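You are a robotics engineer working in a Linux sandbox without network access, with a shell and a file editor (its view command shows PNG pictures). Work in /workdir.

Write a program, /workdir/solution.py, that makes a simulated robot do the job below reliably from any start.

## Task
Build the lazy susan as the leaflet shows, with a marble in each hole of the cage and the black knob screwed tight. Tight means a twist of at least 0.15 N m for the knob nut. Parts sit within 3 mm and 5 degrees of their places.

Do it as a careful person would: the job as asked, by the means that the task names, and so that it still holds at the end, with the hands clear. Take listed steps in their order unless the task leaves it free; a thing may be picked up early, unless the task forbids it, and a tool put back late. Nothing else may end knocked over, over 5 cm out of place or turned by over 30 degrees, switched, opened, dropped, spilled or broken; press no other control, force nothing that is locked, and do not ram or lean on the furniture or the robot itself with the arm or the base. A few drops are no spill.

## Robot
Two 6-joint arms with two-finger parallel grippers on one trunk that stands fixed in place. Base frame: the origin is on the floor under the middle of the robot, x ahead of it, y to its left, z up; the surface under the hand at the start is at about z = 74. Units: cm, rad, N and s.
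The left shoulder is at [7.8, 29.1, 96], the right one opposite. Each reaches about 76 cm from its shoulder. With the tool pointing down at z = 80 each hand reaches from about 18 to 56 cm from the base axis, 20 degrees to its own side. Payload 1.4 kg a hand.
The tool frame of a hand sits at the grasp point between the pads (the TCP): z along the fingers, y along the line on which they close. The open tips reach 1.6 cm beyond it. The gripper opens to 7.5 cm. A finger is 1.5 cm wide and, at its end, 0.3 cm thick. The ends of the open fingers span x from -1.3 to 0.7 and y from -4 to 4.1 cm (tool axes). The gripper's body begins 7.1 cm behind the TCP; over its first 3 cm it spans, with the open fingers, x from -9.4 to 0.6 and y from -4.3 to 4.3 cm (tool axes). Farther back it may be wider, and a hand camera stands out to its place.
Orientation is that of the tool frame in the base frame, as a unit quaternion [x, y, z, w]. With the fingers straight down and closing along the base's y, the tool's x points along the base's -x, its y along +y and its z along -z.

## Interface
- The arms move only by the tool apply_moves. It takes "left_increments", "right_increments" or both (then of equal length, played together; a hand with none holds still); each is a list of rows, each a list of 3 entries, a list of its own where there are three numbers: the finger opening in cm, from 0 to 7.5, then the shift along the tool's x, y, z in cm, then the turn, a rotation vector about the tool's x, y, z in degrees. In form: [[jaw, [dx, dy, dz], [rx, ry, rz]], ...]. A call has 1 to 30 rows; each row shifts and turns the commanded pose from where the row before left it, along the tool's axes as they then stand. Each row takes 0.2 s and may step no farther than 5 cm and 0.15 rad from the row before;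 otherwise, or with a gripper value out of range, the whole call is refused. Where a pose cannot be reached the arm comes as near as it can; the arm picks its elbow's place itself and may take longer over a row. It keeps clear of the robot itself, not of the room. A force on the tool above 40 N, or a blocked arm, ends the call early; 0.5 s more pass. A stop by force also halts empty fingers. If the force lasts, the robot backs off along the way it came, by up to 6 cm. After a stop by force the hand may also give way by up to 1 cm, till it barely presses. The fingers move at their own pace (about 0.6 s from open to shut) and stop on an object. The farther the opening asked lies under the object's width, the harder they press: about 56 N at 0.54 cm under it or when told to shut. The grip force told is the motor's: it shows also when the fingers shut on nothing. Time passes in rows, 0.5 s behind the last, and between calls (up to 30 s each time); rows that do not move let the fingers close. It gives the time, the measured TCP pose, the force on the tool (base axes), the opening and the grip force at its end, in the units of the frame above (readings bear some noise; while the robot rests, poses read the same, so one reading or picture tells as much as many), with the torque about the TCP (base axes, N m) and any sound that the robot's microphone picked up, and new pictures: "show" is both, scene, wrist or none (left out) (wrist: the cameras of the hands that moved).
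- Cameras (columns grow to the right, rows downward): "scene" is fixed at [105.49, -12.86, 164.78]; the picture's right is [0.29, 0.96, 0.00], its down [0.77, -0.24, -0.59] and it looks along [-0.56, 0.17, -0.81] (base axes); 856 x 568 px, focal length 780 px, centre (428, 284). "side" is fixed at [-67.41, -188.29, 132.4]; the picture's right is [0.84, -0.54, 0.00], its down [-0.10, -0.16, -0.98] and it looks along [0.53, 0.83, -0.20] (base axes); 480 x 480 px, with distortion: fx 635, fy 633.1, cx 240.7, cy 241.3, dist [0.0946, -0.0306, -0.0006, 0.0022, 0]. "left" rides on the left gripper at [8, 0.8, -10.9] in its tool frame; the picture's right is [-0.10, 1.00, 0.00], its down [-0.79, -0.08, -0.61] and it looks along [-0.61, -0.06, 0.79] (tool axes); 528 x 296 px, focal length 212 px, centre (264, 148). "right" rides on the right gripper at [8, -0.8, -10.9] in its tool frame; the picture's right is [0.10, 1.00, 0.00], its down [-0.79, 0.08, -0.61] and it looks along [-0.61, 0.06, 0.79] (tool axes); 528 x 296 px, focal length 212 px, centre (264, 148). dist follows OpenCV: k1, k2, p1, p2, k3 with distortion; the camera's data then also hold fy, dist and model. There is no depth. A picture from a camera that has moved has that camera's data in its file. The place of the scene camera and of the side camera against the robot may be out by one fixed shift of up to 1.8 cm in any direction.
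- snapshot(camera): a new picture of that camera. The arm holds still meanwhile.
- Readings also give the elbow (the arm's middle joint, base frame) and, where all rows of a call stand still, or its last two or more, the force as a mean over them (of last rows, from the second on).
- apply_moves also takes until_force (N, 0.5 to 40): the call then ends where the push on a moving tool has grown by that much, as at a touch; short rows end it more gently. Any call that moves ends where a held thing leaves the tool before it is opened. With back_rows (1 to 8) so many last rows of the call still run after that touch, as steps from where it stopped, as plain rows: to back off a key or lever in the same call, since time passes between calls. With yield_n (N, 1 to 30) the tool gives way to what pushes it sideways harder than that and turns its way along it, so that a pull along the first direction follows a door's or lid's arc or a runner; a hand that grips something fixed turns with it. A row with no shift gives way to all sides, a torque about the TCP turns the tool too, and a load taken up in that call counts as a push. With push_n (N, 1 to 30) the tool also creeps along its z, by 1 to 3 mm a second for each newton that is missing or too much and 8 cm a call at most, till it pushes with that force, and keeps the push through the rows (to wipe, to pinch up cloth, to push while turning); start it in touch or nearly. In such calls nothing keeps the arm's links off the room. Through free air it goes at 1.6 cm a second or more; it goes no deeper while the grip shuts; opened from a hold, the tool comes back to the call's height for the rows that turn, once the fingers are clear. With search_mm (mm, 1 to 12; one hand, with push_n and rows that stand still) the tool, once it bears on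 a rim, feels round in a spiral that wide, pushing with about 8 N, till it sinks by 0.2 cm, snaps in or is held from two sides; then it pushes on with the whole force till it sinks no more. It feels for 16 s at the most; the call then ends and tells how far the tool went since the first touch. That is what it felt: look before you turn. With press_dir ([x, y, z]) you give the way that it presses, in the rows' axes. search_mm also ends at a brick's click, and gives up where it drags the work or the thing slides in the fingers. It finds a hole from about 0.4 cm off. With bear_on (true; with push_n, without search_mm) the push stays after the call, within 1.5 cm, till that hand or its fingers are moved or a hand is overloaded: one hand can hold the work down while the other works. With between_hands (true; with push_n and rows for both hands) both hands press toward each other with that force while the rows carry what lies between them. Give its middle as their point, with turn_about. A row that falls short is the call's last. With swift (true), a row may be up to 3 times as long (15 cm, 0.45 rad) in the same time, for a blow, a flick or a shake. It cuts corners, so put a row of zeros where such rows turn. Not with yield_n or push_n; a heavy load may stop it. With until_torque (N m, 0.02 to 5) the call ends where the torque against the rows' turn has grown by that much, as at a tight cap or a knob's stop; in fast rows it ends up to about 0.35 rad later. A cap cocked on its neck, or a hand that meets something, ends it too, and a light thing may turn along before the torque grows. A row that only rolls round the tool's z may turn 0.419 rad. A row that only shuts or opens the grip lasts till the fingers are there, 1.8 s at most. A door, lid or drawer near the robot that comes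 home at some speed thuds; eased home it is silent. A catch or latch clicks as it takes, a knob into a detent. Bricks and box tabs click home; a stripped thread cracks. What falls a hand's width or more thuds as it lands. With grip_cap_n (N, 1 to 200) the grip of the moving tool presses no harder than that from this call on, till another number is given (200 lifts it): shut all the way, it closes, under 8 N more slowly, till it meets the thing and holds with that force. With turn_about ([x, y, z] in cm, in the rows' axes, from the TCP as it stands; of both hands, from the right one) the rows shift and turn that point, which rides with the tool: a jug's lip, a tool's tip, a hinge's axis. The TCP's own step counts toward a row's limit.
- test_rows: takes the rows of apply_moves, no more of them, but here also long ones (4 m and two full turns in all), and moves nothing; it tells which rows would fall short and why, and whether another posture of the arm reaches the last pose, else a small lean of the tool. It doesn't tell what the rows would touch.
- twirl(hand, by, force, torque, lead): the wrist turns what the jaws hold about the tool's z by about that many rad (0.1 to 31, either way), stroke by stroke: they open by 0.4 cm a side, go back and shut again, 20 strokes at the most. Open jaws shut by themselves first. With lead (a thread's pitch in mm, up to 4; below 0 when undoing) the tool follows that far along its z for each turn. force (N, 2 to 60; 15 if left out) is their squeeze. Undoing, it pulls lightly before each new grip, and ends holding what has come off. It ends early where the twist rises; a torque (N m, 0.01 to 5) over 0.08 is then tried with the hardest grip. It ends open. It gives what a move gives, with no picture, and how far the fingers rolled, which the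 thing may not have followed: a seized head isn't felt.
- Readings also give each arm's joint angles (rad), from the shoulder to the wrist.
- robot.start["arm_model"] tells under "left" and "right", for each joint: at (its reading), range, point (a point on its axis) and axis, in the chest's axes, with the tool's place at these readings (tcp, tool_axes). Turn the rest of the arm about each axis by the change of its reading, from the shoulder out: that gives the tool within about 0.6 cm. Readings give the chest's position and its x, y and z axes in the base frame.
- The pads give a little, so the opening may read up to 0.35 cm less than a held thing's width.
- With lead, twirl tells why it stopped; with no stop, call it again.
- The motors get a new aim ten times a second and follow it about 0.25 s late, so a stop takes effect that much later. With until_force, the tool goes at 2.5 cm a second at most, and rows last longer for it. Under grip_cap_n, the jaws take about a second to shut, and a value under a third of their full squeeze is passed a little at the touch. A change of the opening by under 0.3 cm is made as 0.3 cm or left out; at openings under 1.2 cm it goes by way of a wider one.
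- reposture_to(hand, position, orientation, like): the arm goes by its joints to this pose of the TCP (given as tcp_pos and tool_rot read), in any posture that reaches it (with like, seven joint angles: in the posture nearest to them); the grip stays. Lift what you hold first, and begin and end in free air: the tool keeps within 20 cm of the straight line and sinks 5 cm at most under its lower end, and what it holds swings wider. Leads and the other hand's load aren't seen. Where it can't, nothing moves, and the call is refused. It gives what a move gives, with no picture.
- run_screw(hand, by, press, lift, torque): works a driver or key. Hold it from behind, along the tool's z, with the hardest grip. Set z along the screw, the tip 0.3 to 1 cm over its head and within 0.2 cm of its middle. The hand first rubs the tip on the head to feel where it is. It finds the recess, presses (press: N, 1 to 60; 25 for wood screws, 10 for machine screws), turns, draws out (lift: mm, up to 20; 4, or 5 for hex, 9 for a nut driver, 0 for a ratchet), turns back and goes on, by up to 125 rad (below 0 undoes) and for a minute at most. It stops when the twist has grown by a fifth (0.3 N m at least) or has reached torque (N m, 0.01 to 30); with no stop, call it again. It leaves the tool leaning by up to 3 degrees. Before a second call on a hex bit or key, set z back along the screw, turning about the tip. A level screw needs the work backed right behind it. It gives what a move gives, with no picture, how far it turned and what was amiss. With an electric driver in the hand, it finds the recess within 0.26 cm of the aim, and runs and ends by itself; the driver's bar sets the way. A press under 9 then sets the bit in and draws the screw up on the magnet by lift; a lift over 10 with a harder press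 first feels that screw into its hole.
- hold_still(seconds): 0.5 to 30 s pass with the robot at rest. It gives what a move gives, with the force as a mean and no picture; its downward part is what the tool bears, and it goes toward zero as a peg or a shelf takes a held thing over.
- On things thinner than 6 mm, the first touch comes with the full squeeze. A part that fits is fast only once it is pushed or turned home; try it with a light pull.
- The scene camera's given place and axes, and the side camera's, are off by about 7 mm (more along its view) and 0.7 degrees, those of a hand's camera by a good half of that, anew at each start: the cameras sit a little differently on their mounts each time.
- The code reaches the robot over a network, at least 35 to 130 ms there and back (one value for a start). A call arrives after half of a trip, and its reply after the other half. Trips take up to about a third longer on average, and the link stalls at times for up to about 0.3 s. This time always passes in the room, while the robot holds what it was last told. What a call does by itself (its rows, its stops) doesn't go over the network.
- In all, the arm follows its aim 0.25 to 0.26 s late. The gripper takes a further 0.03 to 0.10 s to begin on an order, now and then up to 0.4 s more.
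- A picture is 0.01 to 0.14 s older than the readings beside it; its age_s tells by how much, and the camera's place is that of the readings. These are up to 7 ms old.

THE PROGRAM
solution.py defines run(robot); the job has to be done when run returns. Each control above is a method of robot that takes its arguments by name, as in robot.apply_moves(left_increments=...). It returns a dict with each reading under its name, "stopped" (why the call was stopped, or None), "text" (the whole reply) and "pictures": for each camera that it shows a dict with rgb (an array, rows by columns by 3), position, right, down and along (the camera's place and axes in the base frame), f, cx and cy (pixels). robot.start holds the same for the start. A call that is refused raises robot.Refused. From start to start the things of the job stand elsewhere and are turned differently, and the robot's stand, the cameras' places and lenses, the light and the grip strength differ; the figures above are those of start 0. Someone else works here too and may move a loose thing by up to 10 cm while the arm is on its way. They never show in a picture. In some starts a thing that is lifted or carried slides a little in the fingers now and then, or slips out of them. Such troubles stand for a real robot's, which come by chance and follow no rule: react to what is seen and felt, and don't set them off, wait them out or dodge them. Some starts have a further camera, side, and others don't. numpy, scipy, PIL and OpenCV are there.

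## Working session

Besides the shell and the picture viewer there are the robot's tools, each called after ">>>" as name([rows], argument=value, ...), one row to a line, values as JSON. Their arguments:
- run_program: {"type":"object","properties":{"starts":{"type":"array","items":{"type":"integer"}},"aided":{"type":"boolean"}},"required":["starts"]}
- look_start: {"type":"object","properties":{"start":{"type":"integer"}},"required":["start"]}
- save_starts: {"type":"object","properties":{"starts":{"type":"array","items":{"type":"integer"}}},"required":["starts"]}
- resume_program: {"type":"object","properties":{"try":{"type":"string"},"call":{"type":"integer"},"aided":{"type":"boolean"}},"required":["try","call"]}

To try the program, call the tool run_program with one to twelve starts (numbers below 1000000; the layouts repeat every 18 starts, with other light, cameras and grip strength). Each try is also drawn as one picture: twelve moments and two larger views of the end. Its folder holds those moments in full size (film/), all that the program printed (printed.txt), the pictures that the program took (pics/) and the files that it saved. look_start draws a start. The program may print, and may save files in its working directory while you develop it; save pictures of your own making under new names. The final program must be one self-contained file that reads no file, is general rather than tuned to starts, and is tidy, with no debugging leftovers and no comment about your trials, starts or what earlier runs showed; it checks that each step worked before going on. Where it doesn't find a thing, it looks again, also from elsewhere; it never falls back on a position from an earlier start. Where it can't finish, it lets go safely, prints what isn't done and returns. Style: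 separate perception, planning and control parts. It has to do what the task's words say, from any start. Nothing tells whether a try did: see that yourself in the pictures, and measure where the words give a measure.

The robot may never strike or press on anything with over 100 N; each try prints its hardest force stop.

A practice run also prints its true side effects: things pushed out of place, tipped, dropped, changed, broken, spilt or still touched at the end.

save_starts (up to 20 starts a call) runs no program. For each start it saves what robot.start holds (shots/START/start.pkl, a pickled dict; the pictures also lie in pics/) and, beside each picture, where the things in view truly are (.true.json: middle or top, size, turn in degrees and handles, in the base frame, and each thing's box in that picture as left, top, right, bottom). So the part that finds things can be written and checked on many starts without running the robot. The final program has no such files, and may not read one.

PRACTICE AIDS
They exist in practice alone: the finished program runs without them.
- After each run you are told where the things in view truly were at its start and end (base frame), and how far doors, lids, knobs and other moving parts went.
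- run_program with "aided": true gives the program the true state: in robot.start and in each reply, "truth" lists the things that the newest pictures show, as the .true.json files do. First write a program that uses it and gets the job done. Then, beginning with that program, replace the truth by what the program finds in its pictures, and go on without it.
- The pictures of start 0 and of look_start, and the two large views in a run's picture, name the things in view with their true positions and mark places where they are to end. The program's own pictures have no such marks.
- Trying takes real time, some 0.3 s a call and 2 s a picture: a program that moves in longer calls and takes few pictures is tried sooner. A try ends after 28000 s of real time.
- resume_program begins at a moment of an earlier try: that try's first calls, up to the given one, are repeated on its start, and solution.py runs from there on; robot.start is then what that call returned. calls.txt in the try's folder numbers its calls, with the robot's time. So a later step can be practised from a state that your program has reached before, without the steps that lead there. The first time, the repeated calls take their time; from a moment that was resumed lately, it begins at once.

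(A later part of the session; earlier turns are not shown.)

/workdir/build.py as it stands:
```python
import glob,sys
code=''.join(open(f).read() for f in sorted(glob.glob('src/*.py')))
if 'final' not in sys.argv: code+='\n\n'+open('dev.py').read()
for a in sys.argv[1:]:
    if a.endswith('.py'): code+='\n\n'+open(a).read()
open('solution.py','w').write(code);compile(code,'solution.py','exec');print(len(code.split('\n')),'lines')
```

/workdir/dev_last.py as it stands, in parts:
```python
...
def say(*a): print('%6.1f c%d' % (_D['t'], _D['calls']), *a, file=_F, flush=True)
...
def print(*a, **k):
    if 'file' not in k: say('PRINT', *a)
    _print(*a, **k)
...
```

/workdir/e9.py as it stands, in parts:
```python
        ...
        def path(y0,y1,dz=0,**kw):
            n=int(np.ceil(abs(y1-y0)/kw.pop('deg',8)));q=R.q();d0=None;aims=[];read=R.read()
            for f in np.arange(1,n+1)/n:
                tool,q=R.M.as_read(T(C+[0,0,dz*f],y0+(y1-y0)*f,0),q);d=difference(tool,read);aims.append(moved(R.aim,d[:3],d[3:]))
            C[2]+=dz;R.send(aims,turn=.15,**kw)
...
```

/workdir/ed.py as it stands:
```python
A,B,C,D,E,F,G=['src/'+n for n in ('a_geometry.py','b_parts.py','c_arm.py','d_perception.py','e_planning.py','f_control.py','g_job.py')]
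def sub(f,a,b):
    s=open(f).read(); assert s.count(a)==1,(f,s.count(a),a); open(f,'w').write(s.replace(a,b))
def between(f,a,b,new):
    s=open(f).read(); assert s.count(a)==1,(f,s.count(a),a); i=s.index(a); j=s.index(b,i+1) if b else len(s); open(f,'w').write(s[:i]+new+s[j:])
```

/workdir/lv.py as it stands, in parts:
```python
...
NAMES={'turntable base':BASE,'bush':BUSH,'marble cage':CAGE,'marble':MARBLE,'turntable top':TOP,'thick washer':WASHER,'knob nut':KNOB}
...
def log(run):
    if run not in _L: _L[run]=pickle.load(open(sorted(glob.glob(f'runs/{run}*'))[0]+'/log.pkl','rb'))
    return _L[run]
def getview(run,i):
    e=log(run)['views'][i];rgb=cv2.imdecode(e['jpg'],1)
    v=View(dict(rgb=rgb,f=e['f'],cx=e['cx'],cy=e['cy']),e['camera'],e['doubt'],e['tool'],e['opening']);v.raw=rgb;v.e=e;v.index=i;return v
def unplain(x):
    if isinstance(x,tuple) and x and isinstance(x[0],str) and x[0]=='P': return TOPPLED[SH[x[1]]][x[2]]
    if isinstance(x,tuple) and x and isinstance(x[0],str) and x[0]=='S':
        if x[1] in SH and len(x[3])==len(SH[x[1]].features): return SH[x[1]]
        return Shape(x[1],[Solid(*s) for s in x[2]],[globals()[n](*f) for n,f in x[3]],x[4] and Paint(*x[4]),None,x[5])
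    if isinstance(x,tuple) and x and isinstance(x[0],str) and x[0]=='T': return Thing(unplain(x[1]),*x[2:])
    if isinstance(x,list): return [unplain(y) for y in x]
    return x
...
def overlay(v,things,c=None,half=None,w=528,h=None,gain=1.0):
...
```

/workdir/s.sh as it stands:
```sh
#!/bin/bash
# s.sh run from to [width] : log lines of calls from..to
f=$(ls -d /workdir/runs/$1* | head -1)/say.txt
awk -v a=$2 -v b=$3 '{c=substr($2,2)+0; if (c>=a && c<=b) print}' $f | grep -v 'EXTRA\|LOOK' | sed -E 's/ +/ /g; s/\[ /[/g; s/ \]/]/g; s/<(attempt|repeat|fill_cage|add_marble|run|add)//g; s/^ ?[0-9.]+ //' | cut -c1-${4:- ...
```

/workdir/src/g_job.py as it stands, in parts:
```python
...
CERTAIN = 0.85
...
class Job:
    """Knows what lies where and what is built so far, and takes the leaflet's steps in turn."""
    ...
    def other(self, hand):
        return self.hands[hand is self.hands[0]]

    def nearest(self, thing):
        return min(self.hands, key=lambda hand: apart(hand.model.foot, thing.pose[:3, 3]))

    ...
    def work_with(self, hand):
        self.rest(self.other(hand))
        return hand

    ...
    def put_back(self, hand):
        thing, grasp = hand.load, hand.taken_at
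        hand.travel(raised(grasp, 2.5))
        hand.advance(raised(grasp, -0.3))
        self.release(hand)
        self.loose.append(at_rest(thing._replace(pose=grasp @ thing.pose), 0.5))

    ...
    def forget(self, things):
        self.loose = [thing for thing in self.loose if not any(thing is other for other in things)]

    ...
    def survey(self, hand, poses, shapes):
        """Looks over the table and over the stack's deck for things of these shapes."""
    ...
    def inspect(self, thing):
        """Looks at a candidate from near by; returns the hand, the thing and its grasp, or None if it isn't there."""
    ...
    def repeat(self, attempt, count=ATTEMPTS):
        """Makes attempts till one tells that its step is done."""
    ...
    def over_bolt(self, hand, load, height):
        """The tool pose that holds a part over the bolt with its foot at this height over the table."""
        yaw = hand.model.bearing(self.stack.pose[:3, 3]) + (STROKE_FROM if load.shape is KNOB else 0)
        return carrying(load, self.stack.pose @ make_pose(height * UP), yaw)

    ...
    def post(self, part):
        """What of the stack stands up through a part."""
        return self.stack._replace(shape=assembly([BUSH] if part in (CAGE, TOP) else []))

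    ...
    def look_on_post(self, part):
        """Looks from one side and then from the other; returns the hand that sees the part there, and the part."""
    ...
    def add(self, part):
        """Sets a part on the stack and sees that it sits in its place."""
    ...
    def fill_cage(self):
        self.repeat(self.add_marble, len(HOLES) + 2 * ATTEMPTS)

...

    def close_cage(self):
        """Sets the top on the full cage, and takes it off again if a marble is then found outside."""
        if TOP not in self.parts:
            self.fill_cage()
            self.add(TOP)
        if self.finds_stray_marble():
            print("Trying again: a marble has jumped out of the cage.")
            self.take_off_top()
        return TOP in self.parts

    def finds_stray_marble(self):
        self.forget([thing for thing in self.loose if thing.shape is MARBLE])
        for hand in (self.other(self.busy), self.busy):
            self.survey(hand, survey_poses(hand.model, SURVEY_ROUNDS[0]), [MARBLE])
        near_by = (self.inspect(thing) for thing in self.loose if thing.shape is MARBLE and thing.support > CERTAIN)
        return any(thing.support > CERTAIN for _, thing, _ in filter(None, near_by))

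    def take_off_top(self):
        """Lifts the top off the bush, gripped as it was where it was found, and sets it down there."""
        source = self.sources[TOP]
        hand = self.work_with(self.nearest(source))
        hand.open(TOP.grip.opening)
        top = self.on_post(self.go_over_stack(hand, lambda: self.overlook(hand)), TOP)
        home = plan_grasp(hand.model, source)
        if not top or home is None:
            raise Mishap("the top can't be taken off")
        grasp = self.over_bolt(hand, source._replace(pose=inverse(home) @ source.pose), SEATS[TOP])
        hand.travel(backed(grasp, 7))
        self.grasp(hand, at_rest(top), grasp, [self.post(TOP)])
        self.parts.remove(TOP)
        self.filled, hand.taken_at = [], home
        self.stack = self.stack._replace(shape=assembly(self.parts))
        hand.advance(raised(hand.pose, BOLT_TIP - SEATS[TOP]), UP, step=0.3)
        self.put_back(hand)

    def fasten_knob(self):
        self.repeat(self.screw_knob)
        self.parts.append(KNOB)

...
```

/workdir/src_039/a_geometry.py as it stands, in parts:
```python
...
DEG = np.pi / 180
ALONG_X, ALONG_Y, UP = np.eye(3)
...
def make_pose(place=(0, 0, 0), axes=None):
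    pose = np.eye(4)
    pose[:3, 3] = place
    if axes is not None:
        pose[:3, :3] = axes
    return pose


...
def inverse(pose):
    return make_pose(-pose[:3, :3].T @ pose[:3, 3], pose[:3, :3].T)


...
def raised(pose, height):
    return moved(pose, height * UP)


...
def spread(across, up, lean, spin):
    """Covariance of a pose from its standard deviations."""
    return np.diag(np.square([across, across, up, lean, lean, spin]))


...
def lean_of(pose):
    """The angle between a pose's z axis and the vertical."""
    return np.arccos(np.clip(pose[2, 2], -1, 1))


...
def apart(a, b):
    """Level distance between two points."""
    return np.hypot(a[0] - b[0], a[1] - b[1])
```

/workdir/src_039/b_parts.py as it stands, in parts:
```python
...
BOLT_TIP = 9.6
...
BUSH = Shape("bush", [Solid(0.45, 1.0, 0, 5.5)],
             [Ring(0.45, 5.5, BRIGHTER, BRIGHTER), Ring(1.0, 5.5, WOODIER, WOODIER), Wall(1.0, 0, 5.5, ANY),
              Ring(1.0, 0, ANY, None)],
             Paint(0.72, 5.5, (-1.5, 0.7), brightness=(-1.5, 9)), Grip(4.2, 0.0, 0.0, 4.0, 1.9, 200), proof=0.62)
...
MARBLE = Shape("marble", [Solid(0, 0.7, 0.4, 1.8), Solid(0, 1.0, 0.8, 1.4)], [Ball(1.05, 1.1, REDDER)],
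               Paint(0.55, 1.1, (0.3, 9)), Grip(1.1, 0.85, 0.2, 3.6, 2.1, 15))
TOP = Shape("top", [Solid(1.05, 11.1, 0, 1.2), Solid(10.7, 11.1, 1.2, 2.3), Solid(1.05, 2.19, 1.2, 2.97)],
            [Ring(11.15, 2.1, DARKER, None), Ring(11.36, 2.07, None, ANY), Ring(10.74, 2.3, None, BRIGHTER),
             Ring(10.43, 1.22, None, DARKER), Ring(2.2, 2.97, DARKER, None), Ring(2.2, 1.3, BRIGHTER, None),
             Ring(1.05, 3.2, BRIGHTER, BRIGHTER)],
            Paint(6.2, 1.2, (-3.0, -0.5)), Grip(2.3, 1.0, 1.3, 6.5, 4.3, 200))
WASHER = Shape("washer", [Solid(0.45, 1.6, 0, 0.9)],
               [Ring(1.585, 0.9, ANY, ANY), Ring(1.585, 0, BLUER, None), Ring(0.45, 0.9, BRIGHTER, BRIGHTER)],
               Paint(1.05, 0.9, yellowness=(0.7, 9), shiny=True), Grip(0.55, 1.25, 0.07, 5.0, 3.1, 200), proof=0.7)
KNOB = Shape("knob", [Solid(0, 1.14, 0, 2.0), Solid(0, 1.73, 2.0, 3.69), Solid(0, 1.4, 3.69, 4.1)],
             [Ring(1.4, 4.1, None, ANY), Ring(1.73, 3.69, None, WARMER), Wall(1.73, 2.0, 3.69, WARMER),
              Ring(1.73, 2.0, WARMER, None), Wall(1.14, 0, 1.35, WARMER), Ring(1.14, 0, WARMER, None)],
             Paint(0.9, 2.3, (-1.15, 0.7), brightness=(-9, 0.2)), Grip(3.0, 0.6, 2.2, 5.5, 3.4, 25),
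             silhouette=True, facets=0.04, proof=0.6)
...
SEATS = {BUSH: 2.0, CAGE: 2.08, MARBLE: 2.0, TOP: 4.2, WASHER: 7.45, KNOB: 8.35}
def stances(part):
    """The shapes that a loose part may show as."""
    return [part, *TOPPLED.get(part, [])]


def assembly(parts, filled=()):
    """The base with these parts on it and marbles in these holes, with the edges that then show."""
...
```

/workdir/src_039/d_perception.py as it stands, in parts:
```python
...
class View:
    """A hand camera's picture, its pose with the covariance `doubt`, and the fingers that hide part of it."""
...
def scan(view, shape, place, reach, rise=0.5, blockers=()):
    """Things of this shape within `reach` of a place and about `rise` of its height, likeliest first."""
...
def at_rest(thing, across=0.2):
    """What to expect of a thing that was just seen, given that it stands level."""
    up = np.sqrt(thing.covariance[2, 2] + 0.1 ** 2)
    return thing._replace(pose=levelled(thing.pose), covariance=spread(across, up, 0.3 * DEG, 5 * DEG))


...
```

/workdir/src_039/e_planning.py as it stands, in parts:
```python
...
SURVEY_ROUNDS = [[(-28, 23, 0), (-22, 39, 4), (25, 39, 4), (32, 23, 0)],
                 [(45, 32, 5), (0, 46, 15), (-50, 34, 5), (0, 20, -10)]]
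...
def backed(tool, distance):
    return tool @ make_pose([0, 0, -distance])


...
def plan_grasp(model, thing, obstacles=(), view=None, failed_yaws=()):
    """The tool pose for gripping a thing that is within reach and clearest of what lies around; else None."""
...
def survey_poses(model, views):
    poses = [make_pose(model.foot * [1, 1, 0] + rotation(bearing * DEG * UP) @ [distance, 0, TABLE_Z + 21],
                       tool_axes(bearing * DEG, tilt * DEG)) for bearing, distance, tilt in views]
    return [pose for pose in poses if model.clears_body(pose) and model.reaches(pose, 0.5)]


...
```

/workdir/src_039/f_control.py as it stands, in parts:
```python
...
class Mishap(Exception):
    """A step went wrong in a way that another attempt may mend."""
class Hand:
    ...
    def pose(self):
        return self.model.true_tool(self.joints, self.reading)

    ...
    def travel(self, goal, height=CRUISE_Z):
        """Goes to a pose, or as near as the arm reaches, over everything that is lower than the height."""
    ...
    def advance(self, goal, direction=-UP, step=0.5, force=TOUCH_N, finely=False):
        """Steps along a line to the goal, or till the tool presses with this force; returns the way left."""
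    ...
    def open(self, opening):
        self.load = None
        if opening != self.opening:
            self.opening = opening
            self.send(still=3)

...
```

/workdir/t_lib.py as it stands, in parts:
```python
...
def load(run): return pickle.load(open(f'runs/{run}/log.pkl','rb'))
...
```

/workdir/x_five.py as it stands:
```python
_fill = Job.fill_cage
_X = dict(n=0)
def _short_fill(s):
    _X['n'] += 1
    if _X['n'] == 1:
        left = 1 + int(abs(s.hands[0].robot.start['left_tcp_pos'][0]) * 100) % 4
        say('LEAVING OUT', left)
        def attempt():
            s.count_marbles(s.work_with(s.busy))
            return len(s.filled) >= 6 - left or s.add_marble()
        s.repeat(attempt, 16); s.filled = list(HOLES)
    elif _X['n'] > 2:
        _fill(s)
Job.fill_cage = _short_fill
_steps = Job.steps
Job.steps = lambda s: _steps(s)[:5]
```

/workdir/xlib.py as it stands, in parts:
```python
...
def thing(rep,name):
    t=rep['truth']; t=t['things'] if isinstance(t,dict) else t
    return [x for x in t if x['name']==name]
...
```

```bash
cd /workdir; grep -n "PRINT" runs/047_start5004/say.txt | head -3; c=$(grep "PRINT Trying again: the top slipped" runs/047_start5004/say.txt | awk '{print substr($2,2)}'); ./s.sh 047_start5004 $((c-14)) $((c+1)) 190; echo; grep -n PRINT runs/047_start6013/say.txt; c=$(grep "PRINT Trying again: the stack" runs/047_start6013/say.txt | awk '{print substr($2,2)}'); ./s.sh 047_start6013 $((c-16)) $((c+3)) 190
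```

```text
660: 664.4 c404 PRINT Trying again: a marble has jumped out of the cage.
706: 705.9 c438 PRINT Trying again: the top slipped out of the fingers.
720: 717.7 c445 PRINT Trying again: the stack isn't to be seen.
c424 . l advance<take_off_top<close_cage n 2 p [30.93 0.27 82.78] yt -50 3 lag [-0.03 0. -0.45] F [0.4 -0.5 -8.] Tz -0.05 w 4.3 
c425 . l advance<take_off_top<close_cage n 2 p [30.93 0.21 83.1] yt -50 3 lag [-0.03 -0.04 -0.43] F [0. 0.5 -7.6] Tz -0.03 w 4.3 
c426 . l advance<take_off_top<close_cage n 2 p [30.95 0.23 83.34] yt -50 3 lag [-0.01 -0.03 -0.49] F [0. -0.1 -7.8] Tz -0.01 w 4.3 
c427 . l advance<take_off_top<close_cage n 2 p [30.9 0.18 83.63] yt -50 3 lag [-0.05 -0.09 -0.49] F [0.4 -1.1 -7.4] Tz -0.06 w 4.3 
c428 . l advance<take_off_top<close_cage n 2 p [30.93 0.27 83.99] yt -50 3 lag [-0.03 -0.06 -0.44] F [0.4 -1.6 -6.7] Tz -0.05 w 4.3 
c429 . l advance<take_off_top<close_cage n 2 p [30.93 0.28 84.24] yt -50 3 lag [-0.02 -0.03 -0.48] F [1.1 -1.7 -6.8] Tz -0.06 w 4.3 
c430 . l advance<take_off_top<close_cage n 2 p [30.98 0.24 84.58] yt -50 3 lag [0.04 -0.05 -0.44] F [0.7 -1.6 -8.1] Tz -0.09 w 4.3 
c431 . l advance<take_off_top<close_cage n 2 p [30.99 0.17 84.96] yt -50 3 lag [0.07 -0.13 -0.36] F [1.9 -1.5 -6.2] Tz -0.03 w 4.3 
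c432 . l advance<take_off_top<close_cage n 2 p [30.88 0.26 85.24] yt -50 3 lag [0.01 -0.09 -0.38] F [1.7 -2. -8.6] Tz -0.06 w 4.3 
c433 . l advance<take_off_top<close_cage n 2 p [30.92 0.26 85.51] yt -50 3 lag [0.02 -0.08 -0.41] F [-0.1 -1.7 -8.2] Tz -0.02 w 4.3 
c434 . l advance<take_off_top<close_cage n 2 p [30.89 0.24 85.84] yt -50 3 lag [0. -0.1 -0.38] F [0.9 -1.2 -7.9] Tz -0.06 w 4.3 
c435 . l advance<take_off_top<close_cage n 2 p [30.94 0.26 86.12] yt -50 3 lag [0.04 -0.09 -0.4] F [0.7 -0.6 -7.7] Tz -0.06 w 4.3 
c436 . l advance<take_off_top<close_cage n 2 p [30.88 0.26 86.38] yt -50 3 lag [-0.01 -0.09 -0.44] F [1.2 -0.8 -6.7] Tz -0.01 w 4.3 
c437 . l advance<take_off_top<close_cage n 2 p [30.97 0.21 86.73] yt -50 3 lag [0.06 -0.14 -0.39] F [-0.1 0.4 -6.7] Tz -0.02 w 4.3 
c438 . l travel<put_back<take_off_top n 18 p [33.96 4.5 89.] yt -42 3 lag [-19.73 -28.61 8.03] F [4.3 -3.5 0.3] Tz -0.04 w 0.0 stopped in row 3 (left hand): the held thing left the tool; the
c438 PRINT Trying again: the top slipped out of the fingers.
c439 . l open<let_go n 3 p [33.98 4.51 89.] yt -42 3 lag [0.02 0.02 0.] F [-0.9 2. -0.6] Tz 0.03 w 6.5 

505: 558.5 c310 PRINT Trying again: the stack isn't where it was seen.
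636: 707.0 c392 PRINT Trying again: a marble has jumped out of the cage.
962:1092.1 c626 PRINT The lazy susan is built.
c294 . r look<look<search_stack n 1 p [27.31 -38.7 97.06] yt 48 22 lag [0.35 -0.12 -0.39] F [-0.7 1.3 -1.4] Tz -0.07 w 7.46 
c294 FIT 67 find_again stack [30.63 -5.11 74.] sup 0.69 sd [0.03 0.13 0.09] err [-0.21 0.11 0.] tilt 0/0.5 0.1s
c295 . l travel<go_over_stack<preview n 15 p [30.15 -4.91 89.04] yt -56 17 lag [0.04 -0.13 0.12] F [-3.1 5.6 -0.8] Tz -0.06 w 7.49 
c296 . l look<look<go_over_stack n 1 p [30.15 -4.9 89.04] yt -56 17 lag [0.04 -0.12 0.12] F [-3.4 5.4 -1.] Tz -0.08 w 7.49 
c296 FIT 68 find_again stack NONE
c297 . l travel<rest<search_stack n 15 p [26.96 28.13 96.8] yt -75 21 lag [0. 0.13 -0.08] F [0.3 -0.1 -2.3] Tz 0.05 w 7.49 
c298 . r look<look<search_stack n 1 p [27.31 -38.66 97.06] yt 48 22 lag [0.35 -0.08 -0.39] F [-0.5 0.6 0.8] Tz -0.05 w 7.46 
c298 FIT 69 find_again stack [30.58 -5.06 73.97] sup 0.67 sd [0.03 0.13 0.09] err [-0.25 0.15 -0.03] tilt 0/0.4 0.1s
c299 . l travel<go_over_stack<preview n 15 p [30.41 -4.87 88.89] yt -56 17 lag [0.11 0.02 0.19] F [-3.1 6. -0.5] Tz -0.06 w 7.49 
c300 . l look<look<go_over_stack n 1 p [30.4 -4.86 88.89] yt -56 17 lag [0.1 0.03 0.19] F [-3.4 5.6 -0.5] Tz -0.1 w 7.49 
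c300 FIT 70 find_again stack NONE
c301 . l travel<rest<search_stack n 15 p [27.09 27.91 96.95] yt -75 21 lag [0.21 0.02 0.14] F [-0.4 -0.6 -3.1] Tz 0.03 w 7.49 
c302 . r look<look<search_stack n 1 p [27.3 -38.65 97.07] yt 48 22 lag [0.34 -0.07 -0.38] F [-0.3 -0.1 0.5] Tz -0.06 w 7.46 
c302 FIT 71 find_again stack [30.65 -5.04 73.96] sup 0.69 sd [0.03 0.13 0.09] err [-0.19 0.18 -0.04] tilt 0/0.5 0.1s
c303 . l travel<go_over_stack<preview n 15 p [30.1 -4.88 88.53] yt -56 17 lag [-0.04 -0.16 0.06] F [-3.7 6.2 -0.9] Tz -0.05 w 7.49 
c304 . l look<look<go_over_stack n 1 p [30.1 -4.88 88.53] yt -56 17 lag [-0.04 -0.16 0.06] F [-4.5 5.6 -1.2] Tz -0.04 w 7.49 
c304 FIT 72 find_again stack NONE
c305 . l travel<rest<search_stack n 15 p [27.18 28.13 96.87] yt -74 21 lag [0.14 0.03 -0.07] F [-0.2 -0.4 -3.1] Tz 0.07 w 7.49 
c306 . r look<look<search_stack n 1 p [27.3 -38.65 97.06] yt 48 22 lag [0.34 -0.07 -0.39] F [0.3 -0.2 -0.7] Tz -0.01 w 7.46 
c306 FIT 73 find_again stack [30.66 -5.04 73.92] sup 0.70 sd [0.03 0.13 0.09] err [-0.17 0.18 -0.08] tilt 0/0.5 0.1s
c307 . l travel<go_over_stack<preview n 15 p [30.2 -4.76 88.73] yt -56 17 lag [-0.03 -0.03 0.08] F [-4.6 5.3 -1.4] Tz -0.08 w 7.49 
c308 . l look<look<go_over_stack n 1 p [30.2 -4.76 88.74] yt -56 17 lag [-0.02 -0.03 0.09] F [-3.2 4.9 -0.8] Tz -0.05 w 7.49 
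c308 FIT 74 find_again stack NONE
c309 . l travel<rest<search_stack n 15 p [27.04 28.1 96.74] yt -74 21 lag [0.02 0.13 -0.17] F [-0.1 -0.9 -3.5] Tz 0.07 w 7.49 
c310 . r look<look<search_stack n 1 p [27.29 -38.64 97.06] yt 48 22 lag [0.33 -0.06 -0.39] F [0.5 0. -1.3] Tz -0.06 w 7.46 
c310 FIT 75 find_again stack [30.6 -5.04 73.93] sup 0.70 sd [0.03 0.13 0.09] err [-0.23 0.18 -0.07] tilt 0/0.4 0.1s
c310 PRINT Trying again: the stack isn't where it was seen.
c311 . r travel<survey<candidates n 14 p [26.25 -40.59 95.03] yt -27 1 lag [0.27 0.16 -0.34] F [-3.9 3.2 -2.5] Tz 0.04 w 7.46 
c312 . r look<look<survey n 1 p [26.26 -40.59 95.03] yt -27 1 lag [0.28 0.16 -0.34] F [-3.7 3. -2.1] Tz 0.08 w 7.46 
c313 . r travel<survey<candidates n 9 p [42.06 -44.54 95.07] yt -23 4 lag [0.19 0.24 -0.27] F [-7.5 2.6 -2.4] Tz 0.04 w 7.46 
```

```bash
cd /workdir && for s in 6013 5007 5009 5012 5017; do echo == $s; grep -h "advance<take_off_top\|put_back" runs/047_start$s/say.txt | sed -E 's/ +/ /g; s/\[ /[/g; s/ \]/]/g' | awk '{print}' | grep -oE "F \[[^]]*\]" | tr -d 'F[]' | awk 'BEGIN{mx=-99;mn=99;l=0}{if($3>mx)mx=$3; if($3<mn)mn=$3; h=sqrt($1*$1+$2*$2); if(h>l)l=h}END{print NR,"calls Fz",mn,mx,"lateral",l}'; grep -c "<probe" runs/047_start$s/say.txt; grep "survey<finds_stray" -A1 runs/047_start$s/say.txt | grep FIT | sed -E 's/ +/ /g' | cut -c1-110 | head -12; done
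```

```text
== 6013
37 calls Fz -8.2 11.9 lateral 14.1676
41
 663.8 c372 FIT 89 scan marble [ 39.04 -31.9 74.37] sup 0.93 sd [0.24 0.07 0.36] err [-0.56 -0.7 0.17] tilt 0/
 667.3 c374 FIT 90 scan marble [ 45.3 -47.26 74.69] sup 1.00 sd [0.16 0.08 0.4 ] err [-0.3 -0.76 -0.61] tilt 0
 675.3 c378 FIT 92 scan marble [ 50.52 -40.47 74.52] sup 1.00 sd [0.27 0.15 0.27] err [ 0.02 -0.67 -0.48] tilt
 686.7 c384 FIT 94 scan marble [ 39.23 -30.37 74.42] sup 1.00 sd [0.05 0.37 0.22] err [-0.37 0.83 0.22] tilt 0
== 5007
37 calls Fz -8.3 12.8 lateral 11.2004
43
 525.6 c329 FIT 73 scan marble [ 33.7 -27.9 74.43] sup 1.00 sd [0.19 0.12 0.37] err [-1. -0.5 0.23] tilt 0/0.1
 529.0 c331 FIT 74 scan marble [ 49.23 -20.17 74.54] sup 1.00 sd [0.17 0.23 0.33] err [-0.57 0.03 -0.76] tilt 
 533.3 c333 FIT 75 scan marble [ 49.41 -20.66 74.67] sup 1.00 sd [0.21 0.05 0.39] err [-0.39 -0.46 -0.63] tilt
 536.8 c335 FIT 76 scan marble [ 33.73 -27.42 74.5 ] sup 1.00 sd [0.19 0.06 0.39] err [-0.97 -0.02 0.3 ] tilt 
 547.0 c341 FIT 78 scan marble [ 38.26 -20.85 74.49] sup 1.00 sd [0.04 0.34 0.26] err [-0.74 0.25 0.29] tilt 0
 931.8 c599 FIT 118 scan marble [ 48.65 -49.07 74.75] sup 0.67 sd [0.29 0.12 0.3 ] err [ 12.55 -44.57 -1.45] t
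 935.1 c601 FIT 119 scan marble [ 78.45 -48.06 74.5 ] sup 0.65 sd [0.35 0.1 0.25] err [ 42.35 -43.56 -1.7 ] ti
== 5009
33 calls Fz -7.8 1.8 lateral 13.6795
69
 590.1 c367 FIT 76 scan marble [ 45.75 -48.77 74.44] sup 0.92 sd [0.27 0.12 0.31] err [-0.05 -0.57 -0.36] tilt
 593.5 c369 FIT 77 scan marble [ 45.61 -48.56 74.61] sup 1.00 sd [0.16 0.09 0.4 ] err [-0.19 -0.36 -0.19] tilt
 598.0 c371 FIT 78 scan marble [ 50.29 -35.26 74.83] sup 1.00 sd [0.17 0.19 0.31] err [-0.21 -0.46 -0.17] tilt
 601.4 c373 FIT 79 scan marble [ 50.6 -35.08 74.67] sup 1.00 sd [0.29 0.12 0.27] err [ 0.1 -0.28 -0.33] tilt 0
 612.3 c379 FIT 81 scan marble [ 40.28 -31.33 74.35] sup 0.85 sd [0.05 0.37 0.22] err [0.08 0.27 0.15] tilt 0/
 970.1 c606 FIT 116 scan marble [ 79.78 -64.36 74.48] sup 0.66 sd [0.32 0.17 0.22] err [ 44.08 -63.16 -1.72] t
== 5012
34 calls Fz -8.3 12.1 lateral 10.7117
286
 909.0 c662 FIT 107 scan marble [ 49.37 -53.54 74.58] sup 0.75 sd [0.29 0.15 0.29] err [ -3.03 -14.84 -0.22] t
 912.3 c664 FIT 108 scan marble [ 52.31 -38.4 74.63] sup 0.94 sd [0.23 0.05 0.38] err [-0.09 0.3 -0.17] tilt 0
 916.8 c666 FIT 109 scan marble [ 52.52 -38.44 74.32] sup 1.00 sd [0.19 0.21 0.31] err [ 0.12 0.26 -0.48] tilt
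 920.2 c668 FIT 110 scan marble [ 52.64 -38.05 74.45] sup 0.93 sd [0.29 0.14 0.27] err [ 0.24 0.65 -0.35] tilt
1197.8 c873 FIT 135 scan marble [ 49.4 -53.41 74.58] sup 0.83 sd [0.29 0.15 0.29] err [ 14.9 -48.81 -1.62] til
1201.2 c875 FIT 136 scan marble [ 79.26 -52.61 74.52] sup 0.63 sd [0.35 0.11 0.24] err [ 44.76 -48.01 -1.68] t
== 5017
38 calls Fz -7.9 13.3 lateral 12.2201
48
 605.9 c382 FIT 78 scan marble [ 39.12 -16.47 74.41] sup 1.00 sd [0.2 0.21 0.3 ] err [-0.68 -0.27 0.21] tilt 0
 609.3 c384 FIT 79 scan marble [ 49.99 -19.79 74.42] sup 0.74 sd [0.17 0.24 0.32] err [-0.51 0.21 -0.58] tilt 
 614.0 c386 FIT 80 scan marble [ 50.06 -19.89 74.5 ] sup 1.00 sd [0.21 0.04 0.39] err [-0.44 0.11 -0.5 ] tilt 
 617.4 c388 FIT 81 scan marble [ 39.11 -15.71 74.28] sup 1.00 sd [0.23 0.09 0.36] err [-0.69 0.49 0.08] tilt 0
 627.8 c394 FIT 83 scan marble [ 35.48 -29.92 74.34] sup 1.00 sd [0.03 0.37 0.22] err [-0.02 0.98 0.14] tilt 0
 933.1 c595 FIT 114 scan marble [ 78.76 -53.23 74.27] sup 0.62 sd [0.35 0.11 0.25] err [ 43.36 -46.93 -1.93] t
```

```bash
cd /workdir && python - <<'E'
from ed import *
between(G,'    def close_cage(self):','    def fasten_knob(self):','''    def close_cage(self):
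        """Sets the top on the full cage, and takes it off again if a marble is then found outside."""
        if TOP not in self.parts:
            self.fill_cage()
            self.add(TOP)
        if self.finds_stray_marble():
            print("Trying again: a marble has jumped out of the cage.")
            self.repeat(self.take_off_top)
            self.parts.remove(TOP)
            self.filled, self.stack = [], self.stack._replace(shape=assembly(self.parts))
        return TOP in self.parts

    def finds_stray_marble(self):
        self.forget([thing for thing in self.loose if thing.shape is MARBLE])
        for hand in (self.other(self.busy), self.busy):
            self.survey(hand, survey_poses(hand.model, SURVEY_ROUNDS[0]), [MARBLE])
        near_by = (self.inspect(thing) for thing in self.loose if thing.shape is MARBLE and thing.support > CERTAIN)
        return any(thing.support > CERTAIN for _, thing, _ in filter(None, near_by))

    def take_off_top(self):
        """Returns whether the top is off the stack; if not, takes it back to where it was found, gripped as then."""
        source, (_, top) = self.sources[TOP], self.look_on_post(TOP)
        if not top:
            return True
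        hand = self.work_with(self.nearest(source))
        home = plan_grasp(hand.model, source)
        if home is None:
            raise Mishap("there is no place to set the top down")
        grasp = self.over_bolt(hand, source._replace(pose=inverse(home) @ source.pose), SEATS[TOP])
        hand.open(TOP.grip.opening)
        hand.travel(backed(grasp, 7))
        self.grasp(hand, at_rest(top), grasp, [self.post(TOP)])
        hand.taken_at = home
        hand.advance(raised(hand.pose, BOLT_TIP - SEATS[TOP]), UP, step=0.3)
        self.put_back(hand)
        return False

''')
E
cat mont.py | head -30; ls runs/039_start5017/pics | sed 's/\..*//' | sort -u | awk -F_ '$1>=500 && $1<=740' | tr '\n' ' '; cat runs/039_start5017/printed.txt
```

```text
import cv2, numpy as np, sys
def mont(files, out, cols, scale=1.0, labels=None):
    ims=[]
    for i,f in enumerate(files):
        im=cv2.imread(f) if isinstance(f,str) else f.copy()
        if scale!=1: im=cv2.resize(im,None,fx=scale,fy=scale,interpolation=cv2.INTER_AREA if scale<1 else cv2.INTER_CUBIC)
        cv2.putText(im,labels[i] if labels else str(i),(5,18),0,0.55,(0,255,255),2)
        ims.append(im)
    h=max(i.shape[0] for i in ims); w=max(i.shape[1] for i in ims)
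    rows=(len(ims)+cols-1)//cols
    M=np.zeros((rows*h,cols*w,3),np.uint8)
    for k,im in enumerate(ims):
        M[(k//cols)*h:(k//cols)*h+im.shape[0],(k%cols)*w:(k%cols)*w+im.shape[1]]=im
    cv2.imwrite(out,M)
if __name__=='__main__':
    mont(sys.argv[4:],sys.argv[1],int(sys.argv[2]),float(sys.argv[3]),[f.split('/')[-1] for f in sys.argv[4:]])
522_left 527_right 529_right 543_right 567_right 570_right 572_right 576_left 579_right 582_right 585_right 587_right 589_right 591_right 594_right 598_left 600_left 602_left 604_left 609_right 611_right 613_right 615_right 618_right 621_left 623_left 625_left 627_left 631_left 633_left 635_left 638_right 640_right 643_left 646_right 650_left 653_left 659_right 661_right 663_right 665_right 668_right 670_right 684_left 688_right 690_right 692_right 694_right 696_right 698_right 700_right 705_right 734_left 736_left 738_left Trying again: the fingers met something beside the marble.
Trying again: the fingers met something beside the marble.
Trying again: the knob is no longer where it was.
Trying again: the fingers didn't close on the knob.
Trying again: the fingers didn't close on the knob.
The lazy susan is built.
```

```bash
cd /workdir && P=runs/039_start5017/pics; e=$(ls $P | grep -v json | head -1 | sed 's/.*\.//'); python mont.py v/k5017.png 3 0.85 $(for n in 527_right 529_right 567_right 570_right 572_right 579_right 582_right 585_right 587_right 589_right 591_right 594_right; do echo $P/$n.$e; done)
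```

```text
(no output)
```

View /workdir/v/k5017.png

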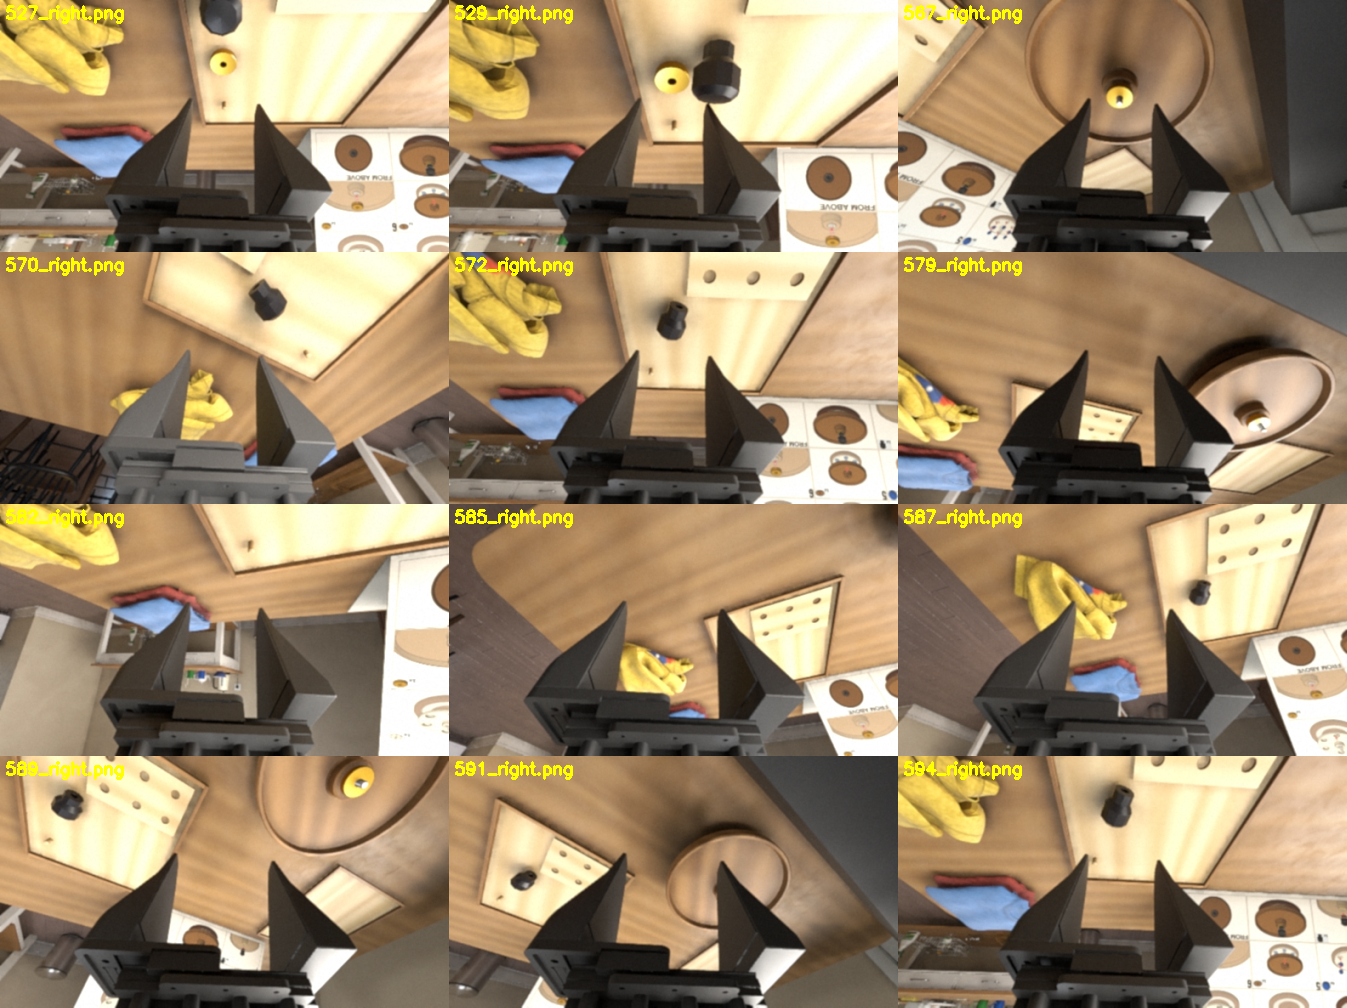

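```bash
cd /workdir; cat > st8.py <<'E'
from lv import *
import os,collections
n_views=0;false=[];T=collections.defaultdict(list);cpu=[];missed=collections.Counter();near=collections.Counter()
for d in sorted(sum((glob.glob(f'runs/{p}*') for p in sys.argv[1:]),[])):
    run=os.path.basename(d);L=log(run)
    for j,n,a,k,r in L['fits']:
        if j<0 or n!='recognise' or not r or not L['views'][j]['tag'].startswith('grasp<pick_up'): continue
        v=getview(run,j);th=unplain(r);n_views+=1;t0=time.process_time();place=th.pose[:3,3]
        found=[o for s in (BUSH,MARBLE,WASHER,KNOB) for o in scan(v,s,place,6) if apart(o.pose[:3,3],place)>2]
        cpu.append(time.process_time()-t0)
        for o in found:
            nm={s.name:k for k,s in NAMES.items()}[o.shape.name]
            ok=any(t['name']==nm and apart(t['centre'],o.pose[:3,3])<2 for t in v.e['truth'])
            if ok: T[o.shape.name].append(o.support)
            else: false.append((round(o.support,2),o.shape.name,'by',th.shape.name,run,j,round(apart(o.pose[:3,3],place),1)))
print(n_views,'views, cpu med %.2f max %.2f'%(np.median(cpu),max(cpu)))
for k,s in T.items(): print(k,len(s),np.percentile(s,[0,10,50]))
for f in sorted(false)[::-1][:12]: print(f)
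print(len(false))
E
OMP_NUM_THREADS=1 timeout 560 python st8.py 023 024 047
python - <<'E'
import sys;sys.argv=['x']
from lv import *
P='runs/039_start5017/pics/529_right';J=json.load(open(P+'.json'));J=J.get('camera',J)
rgb=cv2.imread(P+'.png')[:,:,::-1]
cam=make_pose(J['position'],np.array([J['right'],J['down'],J['along']]).T)
v=View(dict(rgb=rgb,f=J['f'],cx=J['cx'],cy=J['cy']),cam,spread(.5,.8,1*DEG,1*DEG))
w=scan(v,WASHER,np.array([58,-37,74.6]),8,1.0);print([(x.pose[:3,3],x.support) for x in w])
print([(x.pose[:3,3],x.support) for x in scan(v,KNOB,w[0].pose[:3,3],6)])
E
```

```text
63 views, cpu med 0.42 max 1.50
marble 17 [0.82 0.86 1.  ]
knob 5 [0.92 0.92 0.97]
washer 3 [0.93 0.93 0.93]
(np.float64(1.0), 'washer', 'by', 'bush', '047_start5004', 45, np.float64(7.5))
(np.float64(0.96), 'knob', 'by', 'marble', '047_start5004', 73, np.float64(7.8))
(np.float64(0.92), 'marble', 'by', 'marble', '047_start5004', 58, np.float64(9.8))
(np.float64(0.76), 'bush', 'by', 'bush', '047_start6013', 45, np.float64(2.2))
(np.float64(0.69), 'bush', 'by', 'marble', '047_start5017', 95, np.float64(9.4))
5
[(array([ 57.84, -36.91,  74.41]), np.float64(0.9907428417750442))]
[]
```

```bash
cd /workdir && python - <<'E'
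import sys;sys.argv=['x']
from lv import *
ims=[]
for n in (527,529):
    P=f'runs/039_start5017/pics/{n}_right';J=json.load(open(P+'.json'));J=J.get('camera',J)
    rgb=cv2.imread(P+'.png')[:,:,::-1]
    cam=make_pose(J['position'],np.array([J['right'],J['down'],J['along']]).T)
    v=View(dict(rgb=rgb,f=J['f'],cx=J['cx'],cy=J['cy']),cam,spread(.5,.8,3*DEG,1*DEG));v.raw=rgb
    w=scan(v,WASHER,np.array([58,-37,74.6]),8,1.0);print(n,cam[:3,3],[(x.pose[:3,3],x.support) for x in w])
    ks=[]
    for shape in stances(KNOB):
        for dz in (0,2,4):
            k=scan(v,shape,w[0].pose[:3,3]+dz*UP,9,1.0);print(stances(KNOB).index(shape),dz,[(x.pose[:3,3],round(x.support,2),round(lean_of(x.pose)/DEG)) for x in k[:2]]);ks+=k[:1]
    ims.append(overlay(v,[],np.array([290,70]),110,600,h=480,gain=.7))
cv2.imwrite('v/k2.png',np.hstack(ims))
E
grep -n "^52[5-9] \|^53[0-9] " runs/039_start5017/calls.txt | head -8
```

```text
527 [ 44.96 -36.52  94.04] [(array([ 57.7 , -36.69,  74.67]), np.float64(0.9558739095058679)), (array([ 57.93, -36.69,  74.28]), np.float64(0.9435566183795306)), (array([ 57.8 , -36.69,  74.49]), np.float64(0.9433766493514332))]
0 0 [(array([ 51.19, -36.56,  74.38]), np.float64(1.0), 2), (array([ 51.33, -36.59,  74.65]), np.float64(1.0), 3)]
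0 2 [(array([ 51.2 , -36.61,  74.5 ]), np.float64(1.0), 1), (array([ 68.14, -42.74,  71.18]), np.float64(0.65), 5)]
0 4 [(array([ 51.28, -36.58,  74.59]), np.float64(1.0), 2)]
1 0 [(array([ 50.94, -36.57,  75.82]), np.float64(1.0), 7), (array([ 50.95, -36.57,  75.76]), np.float64(0.98), 8)]
1 2 [(array([ 50.88, -36.58,  75.91]), np.float64(0.98), 7), (array([ 51.01, -36.56,  75.61]), np.float64(0.92), 8)]
1 4 [(array([ 50.85, -36.58,  75.95]), np.float64(0.98), 7), (array([ 50.98, -36.57,  75.63]), np.float64(0.92), 9)]
2 0 [(array([ 51.49, -36.57,  76.06]), np.float64(1.0), 10)]
2 2 [(array([ 51.5 , -36.58,  76.06]), np.float64(1.0), 10)]
2 4 [(array([ 51.48, -36.59,  76.1 ]), np.float64(1.0), 10)]
529 [ 46.78 -36.28  88.1 ] [(array([ 57.82, -36.9 ,  74.42]), np.float64(0.9814856835500884))]
0 0 [(array([ 56.38, -33.13,  74.47]), np.float64(0.71), 7)]
0 2 []
0 4 []
1 0 [(array([ 56.4 , -33.62,  76.01]), np.float64(0.77), 16), (array([ 56.36, -33.38,  75.38]), np.float64(0.71), 4)]
1 2 [(array([ 56.5 , -33.36,  75.32]), np.float64(0.74), 2), (array([ 56.31, -33.39,  75.41]), np.float64(0.71), 5)]
1 4 [(array([ 56.42, -33.38,  75.4 ]), np.float64(0.68), 2), (array([ 56.72, -33.35,  75.44]), np.float64(0.62), 6)]
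2 0 []
2 2 []
2 4 []
525:525 843.6 s apply_moves
526:526 844.4 s apply_moves
527:527 849.3 s apply_moves
528:528 850.0 s apply_moves
529:529 851.5 s apply_moves
530:530 855.1 s apply_moves
531:531 855.9 s apply_moves
532:532 858.7 s apply_moves
```

View /workdir/v/k2.png

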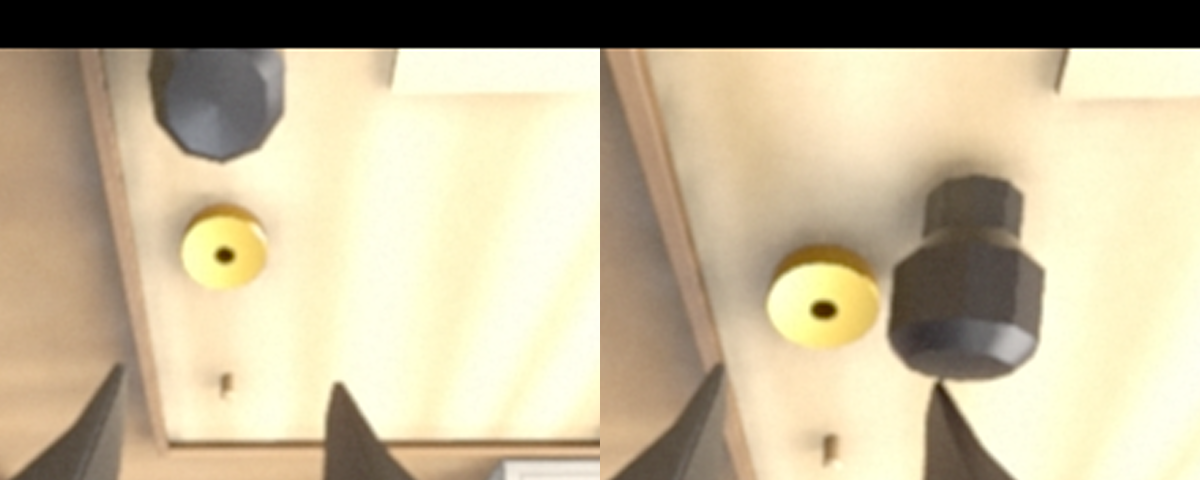

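```bash
cd /workdir; cat >> x_five.py <<'E'
_stray = Job.finds_stray_marble
def _finds(s):
    r = _stray(s)
    for t in [] if r else [t for t in s.loose if t.shape is MARBLE]:
        f = s.inspect(t); say('PATCH', t.pose[:3, 3], '%.2f' % t.support, f and '%.2f' % f[1].support)
    return r
Job.finds_stray_marble = _finds
E
python build.py x_five.py
```

```text
2070 lines
```

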